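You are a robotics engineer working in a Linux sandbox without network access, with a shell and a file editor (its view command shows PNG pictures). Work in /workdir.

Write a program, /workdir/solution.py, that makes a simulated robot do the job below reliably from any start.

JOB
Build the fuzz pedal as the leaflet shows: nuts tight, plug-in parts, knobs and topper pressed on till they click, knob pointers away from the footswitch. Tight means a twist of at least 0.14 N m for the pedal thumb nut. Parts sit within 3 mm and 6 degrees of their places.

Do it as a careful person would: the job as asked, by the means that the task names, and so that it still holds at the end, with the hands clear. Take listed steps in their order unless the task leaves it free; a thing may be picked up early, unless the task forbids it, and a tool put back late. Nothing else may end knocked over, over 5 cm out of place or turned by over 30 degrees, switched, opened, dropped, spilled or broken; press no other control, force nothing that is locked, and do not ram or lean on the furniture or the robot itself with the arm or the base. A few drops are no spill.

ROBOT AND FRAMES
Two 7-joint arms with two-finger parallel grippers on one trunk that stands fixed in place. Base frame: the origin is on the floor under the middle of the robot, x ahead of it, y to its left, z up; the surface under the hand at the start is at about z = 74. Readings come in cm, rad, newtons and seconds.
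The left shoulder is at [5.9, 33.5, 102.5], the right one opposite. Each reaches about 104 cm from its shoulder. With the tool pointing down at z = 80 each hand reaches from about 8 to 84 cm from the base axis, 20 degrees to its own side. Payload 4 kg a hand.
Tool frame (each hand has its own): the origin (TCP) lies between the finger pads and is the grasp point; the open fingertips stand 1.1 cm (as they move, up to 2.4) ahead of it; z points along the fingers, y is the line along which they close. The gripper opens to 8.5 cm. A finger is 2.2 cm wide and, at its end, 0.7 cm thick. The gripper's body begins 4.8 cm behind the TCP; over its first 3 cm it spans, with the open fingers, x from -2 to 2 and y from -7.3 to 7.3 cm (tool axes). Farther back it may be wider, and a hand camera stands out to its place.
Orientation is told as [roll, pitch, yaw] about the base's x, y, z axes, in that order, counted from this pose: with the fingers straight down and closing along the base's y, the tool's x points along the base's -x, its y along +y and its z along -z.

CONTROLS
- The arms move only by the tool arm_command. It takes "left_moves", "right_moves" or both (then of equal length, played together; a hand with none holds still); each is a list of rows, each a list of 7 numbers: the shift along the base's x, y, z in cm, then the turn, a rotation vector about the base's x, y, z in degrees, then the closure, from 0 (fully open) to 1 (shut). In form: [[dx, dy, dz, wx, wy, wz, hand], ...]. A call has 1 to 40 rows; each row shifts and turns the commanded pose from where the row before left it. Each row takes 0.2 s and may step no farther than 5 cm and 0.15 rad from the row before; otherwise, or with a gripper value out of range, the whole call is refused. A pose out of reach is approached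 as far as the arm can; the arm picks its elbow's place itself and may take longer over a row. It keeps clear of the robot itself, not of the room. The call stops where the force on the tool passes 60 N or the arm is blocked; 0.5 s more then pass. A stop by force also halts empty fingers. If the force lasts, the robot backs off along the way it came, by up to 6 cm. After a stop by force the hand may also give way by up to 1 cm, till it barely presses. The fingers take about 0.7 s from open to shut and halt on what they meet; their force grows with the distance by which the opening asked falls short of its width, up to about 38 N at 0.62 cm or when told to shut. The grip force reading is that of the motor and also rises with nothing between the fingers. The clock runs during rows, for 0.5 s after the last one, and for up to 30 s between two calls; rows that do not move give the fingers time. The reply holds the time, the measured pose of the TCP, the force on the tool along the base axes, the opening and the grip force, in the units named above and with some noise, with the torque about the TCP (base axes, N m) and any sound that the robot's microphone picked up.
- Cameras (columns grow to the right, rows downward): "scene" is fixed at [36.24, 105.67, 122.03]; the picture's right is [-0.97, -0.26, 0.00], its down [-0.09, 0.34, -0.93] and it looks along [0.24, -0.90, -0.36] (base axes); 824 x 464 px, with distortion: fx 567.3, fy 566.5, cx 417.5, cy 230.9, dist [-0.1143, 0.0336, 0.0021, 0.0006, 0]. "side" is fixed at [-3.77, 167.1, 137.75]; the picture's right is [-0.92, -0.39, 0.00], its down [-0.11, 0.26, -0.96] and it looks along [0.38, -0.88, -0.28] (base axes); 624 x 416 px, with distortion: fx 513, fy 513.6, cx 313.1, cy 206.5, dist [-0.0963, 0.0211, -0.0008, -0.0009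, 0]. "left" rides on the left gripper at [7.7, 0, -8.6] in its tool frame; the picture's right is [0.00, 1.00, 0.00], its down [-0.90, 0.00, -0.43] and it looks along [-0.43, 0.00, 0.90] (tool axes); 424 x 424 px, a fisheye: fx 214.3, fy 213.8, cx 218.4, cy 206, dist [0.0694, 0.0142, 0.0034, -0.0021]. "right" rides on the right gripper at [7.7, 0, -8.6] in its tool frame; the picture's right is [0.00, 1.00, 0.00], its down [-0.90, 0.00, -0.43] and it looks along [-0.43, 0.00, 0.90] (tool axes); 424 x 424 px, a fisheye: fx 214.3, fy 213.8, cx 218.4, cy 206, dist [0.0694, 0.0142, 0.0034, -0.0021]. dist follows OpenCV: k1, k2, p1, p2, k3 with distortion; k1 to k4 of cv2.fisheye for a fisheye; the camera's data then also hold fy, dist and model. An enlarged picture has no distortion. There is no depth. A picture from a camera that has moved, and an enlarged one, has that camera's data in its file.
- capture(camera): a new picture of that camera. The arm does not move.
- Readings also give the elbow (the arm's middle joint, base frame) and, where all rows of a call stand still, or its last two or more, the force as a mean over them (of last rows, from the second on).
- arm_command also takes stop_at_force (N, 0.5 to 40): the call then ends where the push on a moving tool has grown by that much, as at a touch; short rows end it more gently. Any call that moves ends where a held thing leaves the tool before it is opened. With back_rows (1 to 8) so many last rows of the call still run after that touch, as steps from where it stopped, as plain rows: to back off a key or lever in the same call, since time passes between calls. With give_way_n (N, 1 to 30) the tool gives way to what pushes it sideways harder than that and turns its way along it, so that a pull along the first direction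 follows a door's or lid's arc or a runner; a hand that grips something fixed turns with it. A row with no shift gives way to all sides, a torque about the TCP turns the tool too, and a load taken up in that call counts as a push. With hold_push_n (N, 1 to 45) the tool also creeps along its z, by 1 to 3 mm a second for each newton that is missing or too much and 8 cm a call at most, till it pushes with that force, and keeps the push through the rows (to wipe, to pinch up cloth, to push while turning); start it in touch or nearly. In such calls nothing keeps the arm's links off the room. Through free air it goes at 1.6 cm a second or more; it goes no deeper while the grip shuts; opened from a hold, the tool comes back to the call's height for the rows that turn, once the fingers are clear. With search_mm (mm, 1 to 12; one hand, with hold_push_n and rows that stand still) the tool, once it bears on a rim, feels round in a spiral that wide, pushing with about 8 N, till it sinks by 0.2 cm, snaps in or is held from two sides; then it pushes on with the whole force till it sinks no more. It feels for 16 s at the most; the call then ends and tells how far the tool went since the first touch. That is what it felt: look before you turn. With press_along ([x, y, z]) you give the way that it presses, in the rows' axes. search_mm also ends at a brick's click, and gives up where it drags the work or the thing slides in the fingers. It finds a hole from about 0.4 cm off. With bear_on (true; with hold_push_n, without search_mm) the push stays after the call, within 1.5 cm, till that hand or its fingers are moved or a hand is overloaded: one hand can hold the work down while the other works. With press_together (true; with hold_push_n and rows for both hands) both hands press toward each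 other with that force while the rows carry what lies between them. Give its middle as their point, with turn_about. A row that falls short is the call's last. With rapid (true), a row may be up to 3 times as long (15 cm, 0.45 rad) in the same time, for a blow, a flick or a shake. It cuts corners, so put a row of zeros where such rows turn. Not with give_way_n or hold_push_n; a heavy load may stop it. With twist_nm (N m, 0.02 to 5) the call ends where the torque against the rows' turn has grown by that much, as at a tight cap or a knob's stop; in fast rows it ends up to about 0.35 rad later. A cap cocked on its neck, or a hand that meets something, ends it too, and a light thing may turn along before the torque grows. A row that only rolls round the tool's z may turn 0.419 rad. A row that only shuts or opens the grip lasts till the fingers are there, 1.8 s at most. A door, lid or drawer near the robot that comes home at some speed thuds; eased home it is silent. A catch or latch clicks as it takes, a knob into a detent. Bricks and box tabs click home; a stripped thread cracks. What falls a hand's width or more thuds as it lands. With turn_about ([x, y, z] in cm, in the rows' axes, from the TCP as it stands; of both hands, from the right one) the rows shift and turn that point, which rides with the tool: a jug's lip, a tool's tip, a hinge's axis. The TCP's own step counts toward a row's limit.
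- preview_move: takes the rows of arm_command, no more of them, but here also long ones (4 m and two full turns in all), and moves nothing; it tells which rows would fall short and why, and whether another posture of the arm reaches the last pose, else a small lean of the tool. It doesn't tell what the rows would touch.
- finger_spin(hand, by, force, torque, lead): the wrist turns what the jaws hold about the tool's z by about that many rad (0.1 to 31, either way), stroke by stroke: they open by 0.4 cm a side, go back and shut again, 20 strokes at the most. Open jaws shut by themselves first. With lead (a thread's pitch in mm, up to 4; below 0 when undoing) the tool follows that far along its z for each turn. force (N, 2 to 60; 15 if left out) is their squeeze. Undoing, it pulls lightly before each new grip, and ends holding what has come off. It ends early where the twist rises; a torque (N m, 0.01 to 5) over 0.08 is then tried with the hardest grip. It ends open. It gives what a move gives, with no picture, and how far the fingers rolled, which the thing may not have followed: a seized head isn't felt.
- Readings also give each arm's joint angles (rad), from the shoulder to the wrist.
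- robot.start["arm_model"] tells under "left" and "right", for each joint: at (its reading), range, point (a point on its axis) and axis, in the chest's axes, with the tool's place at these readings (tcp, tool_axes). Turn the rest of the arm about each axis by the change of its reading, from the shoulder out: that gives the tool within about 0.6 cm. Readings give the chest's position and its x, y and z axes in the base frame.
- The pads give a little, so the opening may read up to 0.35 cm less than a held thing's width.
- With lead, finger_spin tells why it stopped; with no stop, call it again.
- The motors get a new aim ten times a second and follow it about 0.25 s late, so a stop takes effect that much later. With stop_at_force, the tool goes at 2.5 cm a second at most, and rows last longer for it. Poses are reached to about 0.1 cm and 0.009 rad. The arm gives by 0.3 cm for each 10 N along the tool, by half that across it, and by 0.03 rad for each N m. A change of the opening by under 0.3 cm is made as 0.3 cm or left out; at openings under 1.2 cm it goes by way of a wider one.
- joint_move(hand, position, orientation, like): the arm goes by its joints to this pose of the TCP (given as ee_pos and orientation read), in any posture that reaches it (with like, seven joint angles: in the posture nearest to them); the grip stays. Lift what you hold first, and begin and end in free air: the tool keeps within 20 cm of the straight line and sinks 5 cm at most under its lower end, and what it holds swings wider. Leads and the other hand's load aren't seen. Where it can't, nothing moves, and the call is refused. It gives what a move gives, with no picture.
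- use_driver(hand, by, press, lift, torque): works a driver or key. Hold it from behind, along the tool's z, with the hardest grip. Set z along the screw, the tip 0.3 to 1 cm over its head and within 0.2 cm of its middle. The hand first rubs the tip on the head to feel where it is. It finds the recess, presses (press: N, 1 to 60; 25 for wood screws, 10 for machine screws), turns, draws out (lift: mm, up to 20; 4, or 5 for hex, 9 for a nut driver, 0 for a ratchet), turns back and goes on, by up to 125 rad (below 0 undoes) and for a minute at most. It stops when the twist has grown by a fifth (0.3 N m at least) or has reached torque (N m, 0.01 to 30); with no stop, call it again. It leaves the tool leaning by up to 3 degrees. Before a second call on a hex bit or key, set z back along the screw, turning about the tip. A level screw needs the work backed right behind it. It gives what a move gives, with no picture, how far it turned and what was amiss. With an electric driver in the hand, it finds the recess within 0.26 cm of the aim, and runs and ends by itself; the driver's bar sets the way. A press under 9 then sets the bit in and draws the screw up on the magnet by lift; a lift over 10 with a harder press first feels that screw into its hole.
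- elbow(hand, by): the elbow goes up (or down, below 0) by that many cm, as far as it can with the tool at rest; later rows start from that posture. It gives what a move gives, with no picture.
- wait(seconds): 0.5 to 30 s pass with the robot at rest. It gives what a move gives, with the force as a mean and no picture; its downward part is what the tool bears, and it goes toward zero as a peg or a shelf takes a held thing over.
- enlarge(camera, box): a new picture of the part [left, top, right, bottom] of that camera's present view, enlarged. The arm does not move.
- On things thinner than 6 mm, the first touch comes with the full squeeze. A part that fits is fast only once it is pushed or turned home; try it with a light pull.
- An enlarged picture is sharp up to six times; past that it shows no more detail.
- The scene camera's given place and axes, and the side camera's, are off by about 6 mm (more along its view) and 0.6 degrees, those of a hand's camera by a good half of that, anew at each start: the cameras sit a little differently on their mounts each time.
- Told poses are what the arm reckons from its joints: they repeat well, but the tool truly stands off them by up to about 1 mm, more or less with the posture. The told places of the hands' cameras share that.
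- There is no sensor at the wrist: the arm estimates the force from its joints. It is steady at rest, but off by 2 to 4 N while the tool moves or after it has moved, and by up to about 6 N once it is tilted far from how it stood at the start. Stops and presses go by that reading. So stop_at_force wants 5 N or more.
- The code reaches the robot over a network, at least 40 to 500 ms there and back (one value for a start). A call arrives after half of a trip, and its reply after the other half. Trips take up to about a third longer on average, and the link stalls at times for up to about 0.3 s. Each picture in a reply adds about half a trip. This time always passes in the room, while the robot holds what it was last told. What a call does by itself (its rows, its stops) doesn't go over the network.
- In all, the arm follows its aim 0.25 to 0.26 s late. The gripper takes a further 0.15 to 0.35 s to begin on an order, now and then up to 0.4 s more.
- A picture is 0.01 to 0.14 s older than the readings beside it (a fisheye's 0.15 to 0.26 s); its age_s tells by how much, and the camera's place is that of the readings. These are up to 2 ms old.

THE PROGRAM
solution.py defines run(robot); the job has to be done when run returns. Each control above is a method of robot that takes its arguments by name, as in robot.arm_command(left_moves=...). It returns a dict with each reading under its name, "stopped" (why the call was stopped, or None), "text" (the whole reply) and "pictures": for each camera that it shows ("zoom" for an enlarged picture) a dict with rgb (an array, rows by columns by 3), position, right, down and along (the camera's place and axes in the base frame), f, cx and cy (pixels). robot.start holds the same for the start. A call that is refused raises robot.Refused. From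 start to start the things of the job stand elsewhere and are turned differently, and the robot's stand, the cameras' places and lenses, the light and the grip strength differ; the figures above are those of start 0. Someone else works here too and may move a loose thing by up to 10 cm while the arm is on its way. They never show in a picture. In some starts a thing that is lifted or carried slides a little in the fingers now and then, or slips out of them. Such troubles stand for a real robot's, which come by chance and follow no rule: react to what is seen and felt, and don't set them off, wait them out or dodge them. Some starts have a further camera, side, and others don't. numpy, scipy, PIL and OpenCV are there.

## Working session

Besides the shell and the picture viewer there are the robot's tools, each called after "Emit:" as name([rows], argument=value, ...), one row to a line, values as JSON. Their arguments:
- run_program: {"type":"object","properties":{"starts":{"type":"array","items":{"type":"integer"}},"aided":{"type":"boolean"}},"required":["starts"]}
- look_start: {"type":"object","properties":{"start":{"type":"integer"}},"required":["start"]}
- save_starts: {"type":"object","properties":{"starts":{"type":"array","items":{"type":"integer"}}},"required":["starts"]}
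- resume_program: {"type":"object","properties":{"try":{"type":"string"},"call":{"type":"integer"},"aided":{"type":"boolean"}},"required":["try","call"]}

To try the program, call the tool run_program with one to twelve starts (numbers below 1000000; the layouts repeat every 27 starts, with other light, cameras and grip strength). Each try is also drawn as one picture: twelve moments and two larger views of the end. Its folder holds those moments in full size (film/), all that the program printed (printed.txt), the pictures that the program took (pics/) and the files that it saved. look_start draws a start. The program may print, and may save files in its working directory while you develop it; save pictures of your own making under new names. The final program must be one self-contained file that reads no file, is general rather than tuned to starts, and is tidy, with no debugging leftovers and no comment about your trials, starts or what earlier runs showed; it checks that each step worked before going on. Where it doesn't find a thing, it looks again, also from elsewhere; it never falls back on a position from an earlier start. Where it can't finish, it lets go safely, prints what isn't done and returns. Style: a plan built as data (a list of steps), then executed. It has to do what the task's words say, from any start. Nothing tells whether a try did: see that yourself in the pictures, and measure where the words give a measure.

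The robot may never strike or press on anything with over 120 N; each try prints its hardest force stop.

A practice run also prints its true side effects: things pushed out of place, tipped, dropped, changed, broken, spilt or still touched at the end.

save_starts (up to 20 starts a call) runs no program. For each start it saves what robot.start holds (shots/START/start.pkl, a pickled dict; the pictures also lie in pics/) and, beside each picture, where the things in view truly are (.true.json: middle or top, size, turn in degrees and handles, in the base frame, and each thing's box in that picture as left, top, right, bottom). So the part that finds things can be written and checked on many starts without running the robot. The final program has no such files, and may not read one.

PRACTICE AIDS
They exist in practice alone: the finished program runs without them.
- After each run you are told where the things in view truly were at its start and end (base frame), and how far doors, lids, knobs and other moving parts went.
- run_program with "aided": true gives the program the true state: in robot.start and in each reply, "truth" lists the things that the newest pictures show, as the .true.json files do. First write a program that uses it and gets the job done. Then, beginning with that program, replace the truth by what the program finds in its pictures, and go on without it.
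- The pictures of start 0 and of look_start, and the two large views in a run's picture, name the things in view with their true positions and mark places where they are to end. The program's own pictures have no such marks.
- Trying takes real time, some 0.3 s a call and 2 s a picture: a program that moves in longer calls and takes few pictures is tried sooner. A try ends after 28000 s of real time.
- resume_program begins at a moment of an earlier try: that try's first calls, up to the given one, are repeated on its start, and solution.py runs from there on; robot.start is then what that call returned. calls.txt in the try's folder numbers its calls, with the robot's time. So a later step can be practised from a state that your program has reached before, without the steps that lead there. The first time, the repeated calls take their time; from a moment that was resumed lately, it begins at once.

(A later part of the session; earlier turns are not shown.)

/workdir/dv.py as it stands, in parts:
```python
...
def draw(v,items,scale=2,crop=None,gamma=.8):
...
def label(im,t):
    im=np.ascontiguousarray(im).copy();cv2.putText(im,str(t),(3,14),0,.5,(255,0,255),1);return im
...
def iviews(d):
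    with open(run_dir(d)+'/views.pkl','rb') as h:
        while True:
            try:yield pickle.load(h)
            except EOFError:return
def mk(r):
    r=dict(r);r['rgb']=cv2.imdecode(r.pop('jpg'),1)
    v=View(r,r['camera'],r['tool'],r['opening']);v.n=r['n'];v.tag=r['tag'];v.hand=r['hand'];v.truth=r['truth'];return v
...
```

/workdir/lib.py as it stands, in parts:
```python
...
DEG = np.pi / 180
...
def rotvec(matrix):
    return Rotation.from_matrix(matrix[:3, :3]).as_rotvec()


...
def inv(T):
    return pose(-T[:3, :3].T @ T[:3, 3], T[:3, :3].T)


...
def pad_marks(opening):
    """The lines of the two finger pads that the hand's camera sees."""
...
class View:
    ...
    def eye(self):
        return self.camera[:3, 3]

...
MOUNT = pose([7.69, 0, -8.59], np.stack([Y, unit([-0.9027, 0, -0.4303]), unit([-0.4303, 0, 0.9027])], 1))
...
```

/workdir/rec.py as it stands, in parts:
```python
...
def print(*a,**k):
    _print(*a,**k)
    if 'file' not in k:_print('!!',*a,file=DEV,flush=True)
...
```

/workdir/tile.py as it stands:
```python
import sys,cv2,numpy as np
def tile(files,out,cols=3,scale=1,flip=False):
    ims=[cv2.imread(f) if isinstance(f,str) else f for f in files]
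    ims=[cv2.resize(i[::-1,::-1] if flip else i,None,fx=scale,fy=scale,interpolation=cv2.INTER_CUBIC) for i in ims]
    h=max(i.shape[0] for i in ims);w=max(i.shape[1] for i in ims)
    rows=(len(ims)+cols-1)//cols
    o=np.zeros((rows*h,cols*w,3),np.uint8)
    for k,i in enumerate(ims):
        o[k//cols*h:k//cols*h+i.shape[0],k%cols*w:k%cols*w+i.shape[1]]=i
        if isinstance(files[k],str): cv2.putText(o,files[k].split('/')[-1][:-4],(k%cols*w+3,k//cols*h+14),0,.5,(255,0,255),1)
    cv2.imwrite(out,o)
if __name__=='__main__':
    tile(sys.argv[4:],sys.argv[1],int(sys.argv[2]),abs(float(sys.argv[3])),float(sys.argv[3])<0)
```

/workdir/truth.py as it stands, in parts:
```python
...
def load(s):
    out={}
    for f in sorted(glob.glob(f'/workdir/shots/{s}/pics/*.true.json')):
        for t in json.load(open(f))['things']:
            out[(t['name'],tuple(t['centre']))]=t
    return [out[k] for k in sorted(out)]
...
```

Emit:
run_program(starts=[21,24,25,26], aided=true)

```text
start 21: the program ran to its end; ended at 1113 s after 530 calls; force stops 0; side effects: none; picture: runs/027_start21/film.png
truly, at the start (base frame, cm): pedal base middle [72.5, -2.5, 78.3], turned -90.0 degrees; board spacer middle [55.2, 33.3, 75.7], turned 93.0 degrees; board spacer middle [52.6, 38.8, 74.6], turned 132.0 degrees; board spacer middle [58.1, 28.1, 75.7], turned -52.0 degrees; board spacer middle [53.6, 3.0, 75.7], turned 154.0 degrees; fuzz circuit board middle [74.0, 14.5, 78.3], turned -90.0 degrees; block battery middle [75.6, -34.9, 75.9], turned -123.0 degrees; pedal wall frame middle [73.5, -20.0, 77.1], turned -90.0 degrees; pedal face plate middle [74.0, 30.5, 77.3], turned -90.0 degrees; germanium transistor middle [53.8, -3.2, 75.6], turned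 -57.0 degrees; germanium transistor middle [52.9, 6.4, 75.6], turned 85.0 degrees; clipping module middle [56.6, 9.2, 75.7], turned -124.0 degrees; pedal thumb nut middle [53.8, -9.1, 75.7], turned -89.0 degrees; pedal thumb nut middle [60.7, 4.3, 75.7], turned 43.0 degrees; pedal thumb nut middle [60.8, 23.3, 75.7], turned 11.0 degrees; pedal thumb nut middle [54.4, -20.9, 75.7], turned 130.0 degrees
truly, at the end (base frame, cm): pedal base middle [72.6, -2.5, 78.3], turned -90.0 degrees; board spacer middle [65.6, 2.5, 76.8], turned -5.0 degrees; board spacer middle [65.6, -7.5, 76.8], turned -18.0 degrees; board spacer middle [79.6, -7.5, 76.8], turned -98.0 degrees; board spacer middle [79.6, 2.5, 76.8], turned -136.0 degrees; fuzz circuit board middle [72.5, -2.5, 79.7], turned -90.0 degrees; block battery middle [70.0, -2.5, 78.4], turned -90.0 degrees; pedal wall frame middle [73.5, -20.0, 77.1], turned -90.0 degrees; pedal face plate middle [74.0, 30.5, 77.3], turned -90.0 degrees; germanium transistor middle [73.1, 1.7, 78.6], turned 88.0 degrees; germanium transistor middle [73.1, -6.7, 78.6], turned -135.0 degrees; clipping module middle [73.1, -2.5, 78.7], turned 89.0 degrees; pedal thumb nut middle [53.8, -9.1, 75.7], turned -89.0 degrees; pedal thumb nut middle [60.7, 4.3, 75.7], turned 43.0 degrees; pedal thumb nut middle [60.8, 23.3, 75.7], turned 11.0 degrees; pedal thumb nut middle [54.4, -20.9, 75.7], turned 130.0 degrees
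built

start 24: the program ran to its end; ended at 1110 s after 524 calls; force stops 0; side effects: none; picture: runs/027_start24/film.png
truly, at the start (base frame, cm): pedal base middle [72.5, -2.5, 78.3], turned -90.0 degrees; board spacer middle [65.1, 41.7, 74.6], turned -28.0 degrees; board spacer middle [59.8, 32.2, 75.7], turned 83.0 degrees; board spacer middle [51.4, 25.9, 74.6], turned -95.0 degrees; board spacer middle [57.2, 14.7, 75.7], turned -152.0 degrees; fuzz circuit board middle [74.0, 14.5, 78.3], turned -90.0 degrees; block battery middle [53.1, -28.5, 75.9], turned 134.0 degrees; pedal wall frame middle [73.5, -20.0, 77.1], turned -90.0 degrees; pedal face plate middle [74.0, 30.5, 77.3], turned -90.0 degrees; germanium transistor middle [60.3, 9.6, 75.6], turned 27.0 degrees; germanium transistor middle [54.2, -19.0, 75.6], turned 82.0 degrees; clipping module middle [60.7, -22.2, 75.7], turned -8.0 degrees; pedal thumb nut middle [50.9, 6.4, 75.0], turned 95.0 degrees; pedal thumb nut middle [51.9, -3.5, 75.0], turned -94.0 degrees; pedal thumb nut middle [63.0, 20.2, 75.7], turned 134.0 degrees; pedal thumb nut middle [59.2, -6.4, 75.7], turned 139.0 degrees
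truly, at the end (base frame, cm): pedal base middle [72.6, -2.5, 78.3], turned -90.0 degrees; board spacer middle [65.6, -7.5, 76.8], turned 175.0 degrees; board spacer middle [65.6, 2.5, 76.8], turned 89.0 degrees; board spacer middle [79.6, -7.4, 76.8], turned 23.0 degrees; board spacer middle [79.6, 2.5, 76.8], turned -123.0 degrees; fuzz circuit board middle [72.6, -2.5, 79.7], turned -90.0 degrees; block battery middle [70.1, -2.4, 78.4], turned 90.0 degrees; pedal wall frame middle [73.5, -20.0, 77.1], turned -90.0 degrees; pedal face plate middle [74.0, 30.5, 77.3], turned -90.0 degrees; germanium transistor middle [73.2, 1.7, 78.6], turned 107.0 degrees; germanium transistor middle [73.2, -6.7, 78.6], turned -105.0 degrees; clipping module middle [73.2, -2.5, 78.8], turned 91.0 degrees; pedal thumb nut middle [50.9, 6.4, 75.0], turned 95.0 degrees; pedal thumb nut middle [51.9, -3.5, 75.0], turned -94.0 degrees; pedal thumb nut middle [63.0, 20.2, 75.7], turned 134.0 degrees; pedal thumb nut middle [59.2, -6.4, 75.7], turned 139.0 degrees
built

start 25: the program ran to its end; ended at 1208 s after 520 calls; force stops 0; side effects: none; picture: runs/027_start25/film.png
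truly, at the start (base frame, cm): pedal base middle [72.5, -12.5, 78.3], turned -90.0 degrees; board spacer middle [55.5, 27.0, 75.7], turned -144.0 degrees; board spacer middle [61.7, 27.7, 75.7], turned -20.0 degrees; board spacer middle [56.5, 16.7, 75.7], turned -33.0 degrees; board spacer middle [61.9, -7.3, 75.7], turned -16.0 degrees; fuzz circuit board middle [74.0, 4.5, 78.3], turned -90.0 degrees; block battery middle [55.8, -36.8, 75.9], turned -168.0 degrees; pedal wall frame middle [73.5, -30.0, 77.1], turned -90.0 degrees; pedal face plate middle [74.0, 20.5, 77.3], turned -90.0 degrees; germanium transistor middle [61.9, -1.0, 75.6], turned -144.0 degrees; germanium transistor middle [58.8, -8.6, 75.6], turned -44.0 degrees; clipping module middle [70.2, -39.6, 75.7], turned -20.0 degrees; pedal thumb nut middle [59.1, -13.2, 75.7], turned -14.0 degrees; pedal thumb nut middle [53.5, -22.0, 75.7], turned 61.0 degrees; pedal thumb nut middle [53.3, 11.4, 75.7], turned 156.0 degrees; pedal thumb nut middle [52.1, -27.7, 74.8], turned -69.0 degrees
truly, at the end (base frame, cm): pedal base middle [72.5, -12.5, 78.3], turned -90.0 degrees; board spacer middle [65.5, -17.4, 76.8], turned 112.0 degrees; board spacer middle [65.5, -7.5, 76.8], turned -1.0 degrees; board spacer middle [79.5, -17.4, 76.8], turned -31.0 degrees; board spacer middle [79.6, -7.5, 76.8], turned 32.0 degrees; fuzz circuit board middle [72.5, -12.5, 79.7], turned -90.0 degrees; block battery middle [70.0, -12.5, 78.4], turned -90.0 degrees; pedal wall frame middle [73.5, -30.0, 77.1], turned -90.0 degrees; pedal face plate middle [74.0, 20.5, 77.3], turned -90.0 degrees; germanium transistor middle [59.6, -42.0, 75.6], turned 158.0 degrees; germanium transistor middle [59.0, -8.9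, 75.6], turned 8.0 degrees; clipping module middle [73.1, -12.5, 78.8], turned 90.0 degrees; pedal thumb nut middle [59.1, -13.2, 75.7], turned -14.0 degrees; pedal thumb nut middle [53.5, -22.0, 75.7], turned 61.0 degrees; pedal thumb nut middle [53.3, 11.4, 75.7], turned 156.0 degrees; pedal thumb nut middle [52.1, -27.7, 74.8], turned -69.0 degrees
Trying to press the transistor: the fingers did not get the transistor.
Trying to press the transistor: the fingers did not get the transistor.
Trying to press the transistor: the fingers did not get the transistor.
FAILED 8 press the transistor
Trying to press the transistor: the fingers did not get the transistor.
Trying to press the transistor: the fingers did not get the transistor.
Trying to press the transistor: the fingers did not get the transistor.
FAILED 9 press the transistor
built

start 26: the program ran to its end; ended at 1841 s after 830 calls; force stops 0; side effects: fz battery is still touched; picture: runs/027_start26/film.png
truly, at the start (base frame, cm): pedal base middle [72.5, -2.5, 78.3], turned -90.0 degrees; board spacer middle [56.2, 40.9, 74.6], turned 27.0 degrees; board spacer middle [54.4, 36.1, 75.7], turned -148.0 degrees; board spacer middle [61.6, 27.2, 75.7], turned -125.0 degrees; board spacer middle [55.8, 14.7, 75.7], turned 55.0 degrees; fuzz circuit board middle [74.0, 14.5, 78.3], turned -90.0 degrees; block battery middle [57.4, -26.2, 75.9], turned 91.0 degrees; pedal wall frame middle [73.5, -20.0, 77.1], turned -90.0 degrees; pedal face plate middle [74.0, 30.5, 77.3], turned -90.0 degrees; germanium transistor middle [59.9, -18.5, 75.6], turned -34.0 degrees; germanium transistor middle [51.7, -13.0, 74.5], turned -172.0 degrees; clipping module middle [51.4,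 6.2, 74.6], turned 154.0 degrees; pedal thumb nut middle [61.0, 8.7, 75.7], turned -71.0 degrees; pedal thumb nut middle [60.8, -11.0, 75.7], turned 8.0 degrees; pedal thumb nut middle [60.0, -3.6, 75.7], turned -117.0 degrees; pedal thumb nut middle [53.9, -2.1, 75.7], turned -156.0 degrees
truly, at the end (base frame, cm): pedal base middle [72.6, -2.5, 78.3], turned -90.0 degrees; board spacer middle [65.6, -7.5, 76.8], turned 49.0 degrees; board spacer middle [65.6, 2.5, 76.8], turned 171.0 degrees; board spacer middle [79.6, -7.5, 76.8], turned -93.0 degrees; board spacer middle [79.6, 2.5, 76.8], turned 93.0 degrees; fuzz circuit board middle [72.5, -2.5, 79.7], turned -90.0 degrees; block battery middle [70.0, -2.4, 78.4], turned 90.0 degrees; pedal wall frame middle [73.5, -20.0, 77.1], turned -90.0 degrees; pedal face plate middle [74.0, 30.5, 77.3], turned -90.0 degrees; germanium transistor middle [73.1, 1.7, 78.6], turned 163.0 degrees; germanium transistor middle [65.1, 25.3, 75.6], turned -161.0 degrees; clipping module middle [73.1, -2.5, 78.8], turned 90.0 degrees; pedal thumb nut middle [61.0, 8.7, 75.7], turned -71.0 degrees; pedal thumb nut middle [60.8, -11.0, 75.7], turned 8.0 degrees; pedal thumb nut middle [60.0, -3.6, 75.7], turned -117.0 degrees; pedal thumb nut middle [53.9, -2.1, 75.7], turned -156.0 degrees
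Trying to press the transistor: the left hand was stopped on its way: stopped in row 13 (left hand): the held thing left the tool; the commanded pose is now the measured one.
Trying to press the transistor: the fingers did not get the transistor.
Trying to press the transistor: the fingers met something on their way to the transistor.
FAILED 9 press the transistor
TIME CAP
```

```bash
cd /workdir; for s in 21 24 25 26; do echo "#### $s"; grep -E "^(X|== step [789]|== step 10|!!)" runs/027_start$s/dev.txt | grep -v "^XT  " | cut -c1-170; done
```

```text
#### 21
== step 7 press the module
XP lean [-7.  0.  0.]
XT clicked module [([73.2, -2.4, 78.7], 7, 90.0)] seat [73.09 -2.44 78.84]
XI after press 299 0.66 [-0.03  0.12  0.11] lean [-0.9  5.7] 5.8
XT after press module [([73.1, -2.4, 78.7], 7, 90.0)] seat [73.09 -2.44 78.84]
XG r c0.5 0/15>0/15 (0.00,0.30) w2.20 jaw [-0.  1.  0.] along [-0.015  0.1    0.   ]
XT squeezed module [([73.1, -2.4, 78.7], 4, 89.0)] seat [73.09 -2.44 78.84]
XI after squeeze 311 0.68 [-0.    0.03  0.12] lean [-1.1  2.6] 2.8
XT after squeeze module [([73.1, -2.4, 78.7], 4, 89.0)] seat [73.09 -2.44 78.84]
XG l c0.6 0/15>0/15 (0.00,0.30) w2.20 jaw [ 0.01  1.   -0.05] along [-0.019  0.045  0.   ]
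XT overturned module [([73.1, -2.4, 78.7], 2, 89.0)] seat [73.09 -2.44 78.84]
XI after overturn 327 0.68 [-0.04  0.04  0.1 ] lean [-1.   1.3] 1.6
XT after overturn module [([73.1, -2.4, 78.7], 2, 89.0)] seat [73.09 -2.44 78.84]
XG r c0.5 0/15>0/15 (0.00,0.30) w2.20 jaw [-0.  1.  0.] along None
XT bent module [([73.1, -2.5, 78.7], 5, 89.0)] seat [73.09 -2.44 78.84]
XI after bending 340 0.67 [-0.01 -0.08  0.14] lean [ 0.1 -4.9] 4.9
XT after bending module [([73.1, -2.5, 78.7], 5, 89.0)] seat [73.09 -2.44 78.84]
== step 8 press the transistor
XP lean [-0. -7.  0.]
XT clicked transistor [([73.1, 1.7, 78.6], 7, 88.0)] seat [73.04  1.74 78.77]
XT turned back in hand transistor [([73.1, 1.7, 78.6], 0, 89.0)] seat [73.04  1.74 78.77]
XI after press 372 0.58 [ 0.   -0.01  0.01] lean [ 4.2 -0.1] 4.2
XT after press transistor [([73.1, 1.7, 78.6], 0, 89.0)] seat [73.04  1.74 78.77]
XG l c1.2 15/15>15/15 (0.00,0.30) w0.95 jaw [-0.26  0.97 -0.  ] along None
XT bent transistor [([73.2, 1.7, 78.6], 7, 88.0)] seat [73.04  1.74 78.77]
XI after bending 385 0.56 [ 0.05 -0.   -0.14] lean [ 8.4 -6.2] 10.5
XT after bending transistor [([73.2, 1.7, 78.6], 6, 88.0)] seat [73.04  1.74 78.77]
== step 9 press the transistor
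XP lean [-0. -7.  0.]
XT clicked transistor [([73.2, -6.6, 78.6], 4, -135.0)] seat [73.17 -6.62 78.79]
XI after press 436 0.62 [-0.04  0.04  0.01] lean [-2.5  3.5] 4.4
XT after press transistor [([73.2, -6.6, 78.6], 4, -135.0)] seat [73.17 -6.62 78.79]
XG r c1.1 45/10>45/10 (0.00,0.30) w0.95 jaw [-0.71  0.71  0.  ] along [-0.044  0.062  0.   ]
XT squeezed transistor [([73.2, -6.6, 78.6], 0, -135.0)] seat [73.17 -6.62 78.79]
XI after squeeze 448 0.59 [0.   0.01 0.03] lean [ 0.6 -2.7] 2.8
XT after squeeze transistor [([73.2, -6.6, 78.6], 0, -135.0)] seat [73.17 -6.62 78.79]
XG r c0.9 0/10>0/10 (0.00,0.45) w0.95 jaw [0. 1. 0.] along None
XT bent transistor [([73.1, -6.8, 78.6], 8, -135.0)] seat [73.17 -6.62 78.79]
XI after bending 461 0.53 [ 0.01 -0.15 -0.02] lean [ -2.2 -12.2] 12.5
XT after bending transistor [([73.1, -6.8, 78.6], 8, -135.0)] seat [73.17 -6.62 78.79]
== step 10 lay the battery
XI battery 489 0.64 [ 0.09 -0.02  0.04] lean [0.4 1.9] 1.9
XT battery battery [([70.0, -2.5, 78.5], 0, -90.0)] seat [69.95 -2.51 78.46]
XS 
XI battery pushed 524 0.68 [ 0.06  0.07 -0.1 ] lean [0.5 0.1] 0.5
XT battery pushed battery [([70.0, -2.5, 78.4], 0, -90.0)] seat [69.95 -2.51 78.46]
!! built
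#### 24
== step 7 press the module
XP lean [-0. -7.  0.]
XT clicked module [([73.1, -2.5, 78.7], 8, 90.0)] seat [73.05 -2.58 78.82]
XI after press 304 0.66 [-0.03  0.06  0.1 ] lean [-8.3  0.2] 8.4
XT after press module [([73.1, -2.5, 78.7], 8, 90.0)] seat [73.05 -2.58 78.82]
XG r c4.3 90/20>90/20 (-0.30,0.15) w1.20 jaw [ 1.    0.01 -0.  ] along [-0.145  0.004  0.   ]
XT squeezed module [([73.0, -2.5, 78.7], 0, 90.0)] seat [73.05 -2.58 78.82]
XI after squeeze 317 0.67 [-0.02  0.05  0.11] lean [-0.3  0.4] 0.5
XT after squeeze module [([73.0, -2.5, 78.7], 0, 90.0)] seat [73.05 -2.58 78.82]
XG r c0.6 0/15>0/15 (-0.15,0.30) w2.20 jaw [-0.01  1.    0.  ] along None
XT bent module [([73.0, -2.7, 78.8], 9, 91.0)] seat [73.05 -2.58 78.82]
XI after bending 331 0.58 [-0.02 -0.12  0.19] lean [  0.4 -10.4] 10.5
XT after bending module [([73.0, -2.6, 78.8], 9, 91.0)] seat [73.05 -2.58 78.82]
== step 8 press the transistor
XP lean [ 7. -0.  0.]
XT clicked transistor [([73.1, 1.5, 78.6], 9, 107.0)] seat [72.97  1.61 78.77]
XT turned back in hand transistor [([73.1, 1.6, 78.6], 2, 107.0)] seat [72.97  1.61 78.77]
XI after press 366 0.64 [ 0.02 -0.   -0.08] lean [7.1 1.9] 7.3
XT after press transistor [([73.1, 1.6, 78.6], 2, 107.0)] seat [72.97  1.61 78.77]
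XG r c1.2 15/15>15/15 (0.00,0.30) w0.95 jaw [-0.26  0.97 -0.  ] along None
XT bent transistor [([73.1, 1.5, 78.6], 8, 107.0)] seat [72.97  1.61 78.77]
XI after bending 382 0.59 [ 0.07 -0.03  0.07] lean [  2.1 -10.3] 10.5
XT after bending transistor [([73.1, 1.5, 78.6], 7, 107.0)] seat [72.97  1.61 78.77]
== step 9 press the transistor
XP lean [-0.  7.  0.]
XT clicked transistor [([73.2, -6.7, 78.6], 6, -104.0)] seat [73.09 -6.79 78.81]
XI after press 433 0.55 [ 0.11  0.03 -0.12] lean [14.1  1.8] 14.4
XT after press transistor [([73.2, -6.7, 78.6], 6, -104.0)] seat [73.09 -6.79 78.81]
XG r c1.2 75/15>75/15 (0.15,0.30) w0.95 jaw [-0.97  0.26 -0.  ] along [0.247 0.032 0.   ]
XT squeezed transistor [([73.1, -6.7, 78.6], 2, -105.0)] seat [73.09 -6.79 78.81]
XI after squeeze 445 0.57 [ 0.05  0.05 -0.04] lean [-1.6  8.1] 8.3
XT after squeeze transistor [([73.1, -6.7, 78.6], 2, -105.0)] seat [73.09 -6.79 78.81]
XG r c0.9 0/10>0/10 (0.00,0.45) w0.95 jaw [0. 1. 0.] along None
XT bent transistor [([73.1, -6.9, 78.6], 7, -105.0)] seat [73.09 -6.79 78.81]
XI after bending 458 0.56 [ 0.02 -0.08  0.05] lean [  3.2 -13.4] 13.9
XT after bending transistor [([73.1, -6.9, 78.6], 7, -105.0)] seat [73.09 -6.79 78.81]
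== step 10 lay the battery
XI battery 483 0.67 [0.1  0.05 0.08] lean [-0.8  0.2] 0.9
XT battery battery [([70.0, -2.5, 78.6], 0, 90.0)] seat [69.92 -2.58 78.46]
XS 
XI battery pushed 518 0.66 [ 0.13  0.17 -0.02] lean [0.7 0.9] 1.2
XT battery pushed battery [([70.1, -2.4, 78.4], 0, 90.0)] seat [69.92 -2.58 78.46]
!! built
#### 25
== step 7 press the module
XP lean [-0. -7.  0.]
XT clicked module [([73.1, -12.4, 78.7], 8, 90.0)] seat [ 73.06 -12.31  78.54]
XI after press 274 0.69 [-0.19  0.11  0.06] lean [-6.6  0.2] 6.6
XT after press module [([73.0, -12.4, 78.7], 8, 90.0)] seat [ 73.06 -12.31  78.54]
XG r c3.1 90/15>90/15 (-0.15,0.15) w1.20 jaw [ 1.  0. -0.] along [-0.115  0.003  0.   ]
XT squeezed module [([73.1, -12.4, 78.7], 2, 90.0)] seat [ 73.06 -12.31  78.54]
XI after squeeze 286 0.70 [-0.08  0.11  0.12] lean [-2.1 -0.7] 2.2
XT after squeeze module [([73.1, -12.4, 78.7], 2, 90.0)] seat [ 73.06 -12.31  78.54]
XG r c0.4 0/5>0/5 (0.00,0.30) w2.20 jaw [-0.  1. -0.] along None
XT bent module [([73.1, -12.6, 78.8], 9, 90.0)] seat [ 73.06 -12.31  78.54]
XI after bending 299 0.63 [-0.14 -0.1   0.25] lean [-2.2 -8.9] 9.2
XT after bending module [([73.1, -12.6, 78.8], 9, 90.0)] seat [ 73.06 -12.31  78.54]
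== step 8 press the transistor
!! Trying to press the transistor: the fingers did not get the transistor.
!! Trying to press the transistor: the fingers did not get the transistor.
!! Trying to press the transistor: the fingers did not get the transistor.
!! FAILED 8 press the transistor
XI after press 338 0.24 [ 0.01  0.02 -0.19] lean [0.8 0.9] 1.2
XT after press transistor [] seat [73.05 -8.11 78.49]
XG r c1.1 15/10>15/10 (0.00,0.30) w0.95 jaw [-0.26  0.97 -0.  ] along None
== step 9 press the transistor
!! Trying to press the transistor: the fingers did not get the transistor.
!! Trying to press the transistor: the fingers did not get the transistor.
!! Trying to press the transistor: the fingers did not get the transistor.
!! FAILED 9 press the transistor
XI after press 444 0.24 [ 0.05 -0.01  0.15] lean [-2.8 -5.8] 6.4
XT after press transistor [] seat [ 73.07 -16.51  78.49]
XG r c0.7 0/5>0/5 (0.00,0.45) w0.95 jaw [-0.  1. -0.] along None
== step 10 lay the battery
XI battery 477 0.61 [0.07 0.   0.09] lean [0.9 0.4] 1.0
XT battery battery [([70.0, -12.5, 78.5], 0, -90.0)] seat [ 69.75 -12.33  78.14]
XS 
XI battery pushed 514 0.62 [ 0.18  0.06 -0.06] lean [-0.3 -0. ] 0.3
XT battery pushed battery [([70.0, -12.5, 78.4], 0, -90.0)] seat [ 69.75 -12.33  78.14]
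!! built
#### 26
== step 7 press the module
XP lean [ 7. -0.  0.]
XT clicked module [([73.2, -2.5, 78.7], 3, 90.0)] seat [73.13 -2.72 78.76]
XI after press 303 0.67 [0.01 0.03 0.01] lean [ 0.6 -2.4] 2.4
XT after press module [([73.2, -2.6, 78.7], 3, 90.0)] seat [73.13 -2.72 78.76]
XG r c0.6 0/10>0/10 (0.00,0.30) w2.20 jaw [-0.01  1.   -0.  ] along None
XT bent module [([73.2, -2.7, 78.8], 10, 90.0)] seat [73.13 -2.72 78.76]
XI after bending 316 0.59 [ 0.02 -0.06  0.15] lean [  0.3 -11.9] 12.0
XT after bending module [([73.2, -2.7, 78.8], 10, 90.0)] seat [73.13 -2.72 78.76]
== step 8 press the transistor
XP lean [-0.  7.  0.]
XT clicked transistor [([73.2, 1.6, 78.6], 6, 163.0)] seat [73.14  1.45 78.74]
XT turned back in hand transistor [([73.2, 1.7, 78.5], 0, 163.0)] seat [73.14  1.45 78.74]
XI after press 364 0.63 [0.1  0.09 0.01] lean [1.2 5. ] 5.2
XT after press transistor [([73.2, 1.7, 78.5], 0, 163.0)] seat [73.14  1.45 78.74]
XG l c1.2 -45/15>-45/15 (0.00,0.30) w0.95 jaw [0.71 0.71 0.  ] along None
XT bent transistor [([73.0, 1.5, 78.6], 8, 163.0)] seat [73.14  1.45 78.74]
XI after bending 377 0.70 [-0.07 -0.02  0.08] lean [-6.4 -5.6] 8.6
XT after bending transistor [([73.0, 1.5, 78.6], 8, 163.0)] seat [73.14  1.45 78.74]
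== step 9 press the transistor
!! Trying to press the transistor: the left hand was stopped on its way: stopped in row 13 (left hand): the held thing left the tool; the commanded pose is now the measur
!! Trying to press the transistor: the fingers did not get the transistor.
!! Trying to press the transistor: the fingers met something on their way to the transistor.
!! FAILED 9 press the transistor
XI after press 764 0.29 [ 0.02 -0.01 -0.29] lean [ 7.6 -2.1] 7.9
XT after press transistor [] seat [73.28 -6.92 78.9 ]
XG r c0.9 0/10>0/10 (0.00,0.45) w0.95 jaw [0. 1. 0.] along None
== step 10 lay the battery
XI battery 799 0.66 [ 0.07  0.04 -0.  ] lean [-1.5 -0. ] 1.5
XT battery battery [([70.0, -2.6, 78.5], 0, 90.0)] seat [69.87 -2.68 78.44]
!! TIME CAP
```

```bash
cd /workdir && awk '/== step 8/,/== step 10/' runs/027_start25/dev.txt | cut -c1-200 | grep -v "cross_to" | head -90; python3 - <<'E'
from dv import *
for s in (21,24,25,26):
    S=pickle.load(open(f'runs/027_start{s}/state2.pkl','rb'))
    for m in S['mounts']:
        d=m@inv(MOUNT);print(s,(m[:3,3]-MOUNT[:3,3]).round(2),(rotvec(d)/DEG).round(2))
    print('mat',S['mat'][:3,3],'pedal',S['pedal'][:3,3])
E
```

```text
== step 8 press the transistor
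PICK transistor [58.675 -8.264 75.608] t90 r c8.5 100/-50>-29/40 (0.60,0.00) w0.95 -> [73.046 -8.109 78.486] t0
  305 fit confirm transistor 0.55 n139 d [-0.053  0.402 -0.001] r [ 0.   0.  -0.9] at [58.623 -7.862 75.606]
  306 t696 steady<take_hold r [58.3  -6.32 79.83] F [1.3 0.7 3.7] w 2.01  
  307 t698 steady<take_hold r [58.42 -6.38 79.87] F [0.8 0.7 2.8] w 2.01  
  308 t700 descend<take_hold r [58.41 -6.38 77.65] F [1.7 0.6 4. ] w 2.01  
  309 t701 set_opening<take_hold r [58.41 -6.34 77.69] F [2.  1.2 3.8] w 0.0 T[59.0,-8.8,75.6]^90 
!! Trying to press the transistor: the fingers did not get the transistor.
  310 t703 set_opening<let_go r [58.4  -6.35 77.68] F [2.  0.9 3.6] w 1.29  
  311 t704 let_go<let_go r [58.39 -6.34 80.16] F [1.8 0.5 1.4] w 1.29  
  313 rec [58.7 -8.3] transistor 0.61 t93; 2.9s
PICK transistor [58.783 -8.42  75.608] t90 r c8.3 102/-50>-30/40 (0.60,0.00) w0.95 -> [73.046 -8.109 78.486] t0
  319 fit confirm transistor 0.48 n138 d [-0.123  0.43  -0.001] r [-0.  -0.  -1.9] at [58.661 -7.99  75.607]
  320 t734 steady<take_hold r [58.35 -6.41 79.86] F [0.2 1.3 3.1] w 2.01  
  321 t736 descend<take_hold r [58.35 -6.45 77.63] F [0.4 1.3 2.7] w 2.01  
  322 t738 set_opening<take_hold r [58.33 -6.39 77.73] F [0.5 1.9 3.4] w 0.0 T[58.9,-8.8,75.6]^90 
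!! Trying to press the transistor: the fingers did not get the transistor.
  323 t739 set_opening<let_go r [58.31 -6.43 77.68] F [0.5 1.4 2.4] w 1.29  
  324 t741 let_go<let_go r [58.36 -6.44 80.23] F [1.  1.  1.6] w 1.29  
  326 rec [58.8 -8.4] transistor 0.63 t92; 2.8s
PICK transistor [58.68  -8.456 75.608] t90 r c8.4 100/-50>-30/40 (0.60,0.00) w0.95 -> [73.046 -8.109 78.486] t0
  332 fit confirm transistor 0.57 n139 d [-0.073  0.449 -0.002] r [ 0.   0.  -0.7] at [58.608 -8.006 75.606]
  333 t770 steady<take_hold r [58.3  -6.38 79.82] F [1.2 0.5 3.3] w 2.01  
  334 t772 steady<take_hold r [58.4  -6.52 79.86] F [0.8 1.3 3.5] w 2.01  
  335 t774 descend<take_hold r [58.36 -6.52 77.7 ] F [0.6 0.4 3.6] w 2.01  
  336 t776 set_opening<take_hold r [58.35 -6.51 77.71] F [0.4 0.7 3.6] w 0.0 T[59.0,-8.9,75.6]^90 
!! Trying to press the transistor: the fingers did not get the transistor.
   T pedal base [72.5, -12.5, 78.3] -90.0 0
STATE 9 call 336 real 1150 cpu 156
!! FAILED 8 press the transistor
XI after press 338 0.24 [ 0.01  0.02 -0.19] lean [0.8 0.9] 1.2
XT after press transistor [] seat [73.05 -8.11 78.49]
XT  transistor [] seat [73.05 -8.11 78.49]
XT  transistor [] seat [73.05 -8.11 78.49]
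XT  transistor [] seat [73.05 -8.11 78.49]
XG r c1.1 15/10>15/10 (0.00,0.30) w0.95 jaw [-0.26  0.97 -0.  ] along None
  344 t798 steady<take_hold r [72.55 -8.21 82.88] F [0.5 1.1 0.8] w 2.01  
  345 t800 steady<take_hold r [72.67 -8.17 82.83] F [0.8 1.2 1. ] w 2.01  
  346 t802 descend<take_hold r [72.65 -8.19 80.67] F [0.  0.3 1.6] w 2.01  
  347 t804 set_opening<take_hold r [72.64 -8.19 80.64] F [0.  0.3 1.6] w 0.0  
== step 9 press the transistor
  348 t805 set_opening<let_go r [72.64 -8.2  80.64] F [0.1 0.3 1.6] w 1.29  
  349 t807 let_go<let_go r [72.64 -8.19 83.16] F [ 0.1  0.9 -0.4] w 1.29  
PICK transistor [61.963 -0.694 75.308] t90 r c3.1 138/0>1/0 (0.00,0.00) w1.68 -> [ 59.5   -42.5    75.758] t90
  351 fit confirm transistor 0.70 n107 d [-0.084  0.115 -0.   ] r [ 0.  -0.  -0.6] at [61.879 -0.579 75.308]
  352 t824 steady<take_hold r [61.6  -0.7  79.98] F [-1.2  0.6  1.6] w 2.69  
  353 t826 steady<take_hold r [61.63 -0.8  79.9 ] F [-0.2  0.   1.5] w 2.69  
  354 t827 descend<take_hold r [61.72 -0.77 77.75] F [0.8 0.4 0.9] w 2.69  
  355 t829 set_opening<take_hold r [61.71 -0.76 77.77] F [1.  0.4 1. ] w 1.67 T[61.9,-0.9,75.6]^90 
  356 t830 pick_up<_rpick r [61.62 -0.78 80.27] F [ 0.   0.5 -0.9] w 1.67 T[61.8,-0.9,78.1]^90 
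  358 fit look_at_load transistor 0.75 n111 d [-0.032 -0.018 -0.028] r [-0.  0. -0.] at [-0.021  0.245  2.434]
  358 fit look_at_load transistor 0.80 n111 d [-0.02  -0.023 -0.049] r [-0. -0. -0.] at [-0.008  0.239  2.413]
  358 fit look_at_load transistor 0.81 n111 d [-0.018 -0.021 -0.051] r [-0.2 -0.  -0.2] at [-0.007  0.241  2.411]
  359 t839 set_down<fetch r [ 59.51 -42.31  79.71] F [ 0.8  0.8 -0.1] w 1.67 T[59.5,-42.5,77.5]^90 
  360 t840 descend<set_down r [ 59.53 -42.23  78.06] F [0.8 0.7 0.9] w 1.67 T[59.5,-42.4,75.8]^90 
  361 t842 set_opening<let_go r [ 59.54 -42.23  78.06] F [0.8 0.7 0.8] w 2.45  
  362 t843 let_go<let_go r [ 59.49 -42.28  80.54] F [ 1.   1.3 -0.7] w 2.45  
  364 rec [ 59.5 -42.5] transistor 0.61 t91; 2.9s
PICK transistor [ 59.491 -42.468  75.608] t90 r c6.4 -92/-55>60/35 (0.60,0.00) w0.95 -> [ 73.072 -16.509  78.486] t0
  370 fit confirm transistor 0.44 n137 d [-0.012 -0.392 -0.001] r [ 0.  -0.   3.1] at [ 59.479 -42.861  75.607]
  371 t866 steady<take_hold r [ 59.42 -44.51  79.73] F [-0.3  1.4 -0.5] w 1.97  
  372 t868 steady<take_hold r [ 59.53 -44.57  79.7 ] F [ 0.1  1.6 -0.5] w 1.97  
  373 t870 descend<take_hold r [ 59.54 -44.53  77.48] F [0.3 2.2 0.3] w 1.97  
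  374 t872 set_opening<take_hold r [ 59.52 -44.59  77.55] F [0.3 1.9 0.8] w 0.0 T[59.7,-42.2,75.6]^90 
!! Trying to press the transistor: the fingers did not get the transistor.
  375 t873 set_opening<let_go r [ 59.52 -44.58  77.54] F [0.2 2.4 0. ] w 1.29  
  376 t875 let_go<let_go r [ 59.52 -44.52  80.04] F [-0.2  1.8 -1.2] w 1.29  
  378 rec [ 59.5 -42.5] transistor 0.63 t89; 3.2s
PICK transistor [ 59.549 -42.226  75.608] t90 r c6.4 -108/-55>60/35 (0.60,0.00) w0.95 -> [ 73.072 -16.509  78.486] t0
  384 fit confirm transistor 0.61 n138 d [-0.06  -0.306 -0.002] r [-0.   0.  -0.5] at [ 59.489 -42.531  75.606]
  385 t901 steady<take_hold r [ 59.01 -44.05  79.73] F [0.8 0.3 0.4] w 2.01  
  386 t903 steady<take_hold r [ 58.95 -44.15  79.69] F [0.1 1.2 0.4] w 2.01  
  387 t905 descend<take_hold r [ 58.96 -44.13  77.5 ] F [0.2 1.4 0.6] w 2.01  
  388 t906 set_opening<take_hold r [ 58.96 -44.13  77.5 ] F [0.1 1.3 0.7] w 0.0 T[59.5,-41.8,75.6]^90 
!! Trying to press the transistor: the fingers did not get the transistor.
  389 t908 set_opening<let_go r [ 58.94 -44.13  77.48] F [0.3 1.2 0.4] w 1.29  
  390 t909 let_go<let_go r [ 58.96 -44.11  79.94] F [ 0.4  1.9 -0.7] w 1.29  
  392 rec [ 59.5 -42.2] transistor 0.58 t92; 3.2s
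PICK transistor [ 59.403 -41.886  75.308] t90 r c3.1 20/0>-46/0 (0.00,0.00) w1.68 -> [ 59.5   -42.5    75.758] t90
  398 fit confirm transistor 0.68 n107 d [-0.049 -0.01   0.   ] r [-0.  -0.   0.2] at [ 59.354 -41.896  75.308]
  399 t943 steady<take_hold r [ 59.16 -41.54  79.93] F [0.5 0.  0.7] w 2.69  
  400 t945 steady<take_hold r [ 59.24 -41.67  79.95] F [1.2 0.4 0.7] w 2.69  
  401 t947 descend<take_hold r [ 59.23 -41.6   77.73] F [0.  1.1 1.8] w 2.69  
  402 t948 set_opening<take_hold r [ 59.24 -41.59  77.74] F [0.  1.1 1.9] w 1.67 T[59.3,-41.8,75.6]^90 
  403 t950 pick_up<_rpick r [ 59.26 -41.66  80.29] F [ 0.6  0.4 -0.6] w 1.67 T[59.3,-41.8,78.1]^90 
  405 fit look_at_load transistor 0.76 n111 d [ 0.012 -0.013  0.005] r [-0.  0. -0.] at [0.027 0.25  2.437]
  405 fit look_at_load transistor 0.77 n111 d [ 0.026 -0.016 -0.014] r [ 0. -0. -0.] at [0.041 0.246 2.418]
  405 fit look_at_load transistor 0.79 n111 d [ 0.028 -0.018 -0.018] r [ 0.2  0.  -0. ] at [0.043 0.245 2.414]
  406 t956 set_down<fetch r [ 59.61 -42.24  79.72] F [1.1 0.3 1. ] w 1.67 T[59.6,-42.5,77.6]^91 
  407 t957 descend<set_down r [ 59.57 -42.18  77.94] F [1.5 0.  1.2] w 1.67 T[59.6,-42.4,75.8]^91 
21 [-0.35  0.02  0.83] [0.08 0.2  0.26]
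21 [ 0.22  0.12 -0.07] [-0.25 -0.07  0.28]
mat [68.994  0.006 75.093] pedal [72.533 -2.482 76.255]
24 [0.12 0.02 0.2 ] [0.04 0.06 0.07]
24 [ 0.15 -0.01  0.44] [-0.02 -0.1   0.17]
mat [68.968 -0.013 75.09 ] pedal [72.494 -2.471 76.184]
25 [-0.21 -0.12  0.58] [ 0.07  0.39 -0.37]
25 [-0.07 -0.12  0.19] [ 0.04  0.08 -0.1 ]
mat [68.923 -9.953 75.098] pedal [ 72.441 -12.278  76.06 ]
26 [-0.15  0.08  0.46] [-0.12  0.1  -0.05]
26 [0.35 0.1  0.08] [-0.49 -0.06 -0.02]
mat [69.101  0.033 75.099] pedal [72.73  -2.616 76.278]
```

```bash
cd /workdir && head -30 runs/027_start25/dev.txt | cut -c1-150; sed -n 40,80p dv.py; grep -l calibrat t*.py | head; python3 - <<'E'
from dv import *
V=[]
for r in iviews('runs/027_start25'):
    if r['tag']!='calibrate':break
    V.append(r)
S=pickle.load(open('runs/027_start25/state2.pkl','rb'))
ims=[]
for r in V:
    v=mk(r);v.camera=S['mounts'][r['hand']=='right'];v.screens=[]
    ims.append(label(draw(v,[(pad_marks(v.opening),np.eye(4))],1.5),f"{r['n']} {r['hand']}"))
tile(ims,'pics/a.png',2,1)
E
```

```text
== step 0 get ready
  1 t5 cross_to<calibrate l [ 46.07  45.64 100.39] F [-0.3  0.6  1.5] w 8.53  
  2 t7 set_opening<calibrate l [ 46.08  45.59 100.37] F [-0.4  0.4  1.4] w 1.84  
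  3 t8 calibrate<get_ready l [ 46.08  45.59 100.37] F [-0.4  0.7  1.3] w 1.84  
  5 t11 set_opening<calibrate l [ 46.08  45.59 100.37] F [-0.3  0.6  1.4] w 8.53  
  6 t12 calibrate<get_ready l [ 46.08  45.59 100.37] F [-0.3  0.6  1.5] w 8.53  
  8 t18 cross_to<calibrate r [ 45.64 -45.21 100.39] F [0.2 0.4 0.1] w 8.53  
  9 t20 set_opening<calibrate r [ 45.64 -45.21 100.38] F [0.3 0.5 0.3] w 1.8  
  10 t21 calibrate<get_ready r [ 45.64 -45.21 100.38] F [0.4 0.5 0.2] w 1.8  
  12 t24 set_opening<calibrate r [ 45.64 -45.21 100.38] F [0.3 0.5 0.2] w 8.47  
  13 t25 calibrate<get_ready r [ 45.64 -45.21 100.38] F [0.2 0.6 0.3] w 8.47  
STATE 1 call 14 real 24 cpu 1
== step 1 take stock
  15 t27 cross_to<travel l [52.05 41.11 97.57] F [-1.8  1.7  0.4] w 8.53  
  17 t31 cross_to<travel l [72.93 41.33 97.58] F [-0.9  1.4  1. ] w 8.53  
  19 t34 cross_to<travel l [73.01 21.82 97.56] F [-2.2  1.4  1.4] w 8.53  
  21 t38 cross_to<travel l [51.99 22.19 97.57] F [0.1 0.5 0.2] w 8.53  
  23 t42 cross_to<travel l [52.69  2.8  97.55] F [-0.5  1.2  0.7] w 8.53  
  25 t45 cross_to<travel l [73.36  2.14 97.57] F [-1.5  0.9  2. ] w 8.53  
  27 t50 cross_to<travel l [ 45.85  45.7  100.52] F [0.8 0.6 0.7] w 8.53  
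  28 t52 cross_to<travel r [ 51.89 -41.13  97.13] F [ 0.5  0.7 -0.1] w 8.47  
  30 t55 cross_to<travel r [ 72.79 -41.38  97.14] F [ 0.1  0.3 -0.4] w 8.47  
  32 t59 cross_to<travel r [ 72.84 -21.86  97.12] F [0.1 0.8 0. ] w 8.47  
  34 t62 cross_to<travel r [ 51.98 -22.25  97.16] F [1.  1.1 0.7] w 8.47  
  36 t73 cross_to<travel r [49.08 -9.98 86.19] F [-0.6  1.2 -0.3] w 8.47  
  38 t76 cross_to<travel r [ 53.6  -21.86  86.17] F [0.4 0.6 1.6] w 8.47  
  40 t80 cross_to<travel r [ 59.76 -12.74  86.16] F [0.9 0.4 0.1] w 8.47  
  37 rec [ 58.9 -13. ] thumb nut 0.91 t0; 1.7s
  42 t85 cross_to<travel r [ 49.52 -30.01  86.17] F [-0.6  0.6  0.6] w 8.47  
  44 t88 cross_to<travel r [ 48.69 -42.54  86.14] F [0.2 0.5 1. ] w 8.47  
def sheet(V,out='pics/a.png',cols=4,scale=1):tile([label(v.rgb[...,::-1],f'{v.n} {v.tag}') for v in V],out,cols,scale)
def iviews(d):
    with open(run_dir(d)+'/views.pkl','rb') as h:
        while True:
            try:yield pickle.load(h)
            except EOFError:return
def mk(r):
    r=dict(r);r['rgb']=cv2.imdecode(r.pop('jpg'),1)
    v=View(r,r['camera'],r['tool'],r['opening']);v.n=r['n'];v.tag=r['tag'];v.hand=r['hand'];v.truth=r['truth'];return v
def pick(d,n,count=1):
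    out=[]
    for r in iviews(d):
        if r['n']>=n:out.append(mk(r))
        if len(out)==count:break
    return out
KIND={k.name:k for k in SMALL_KINDS+list(PLATES)+[RESTS]}
t19.py
t21.py
```

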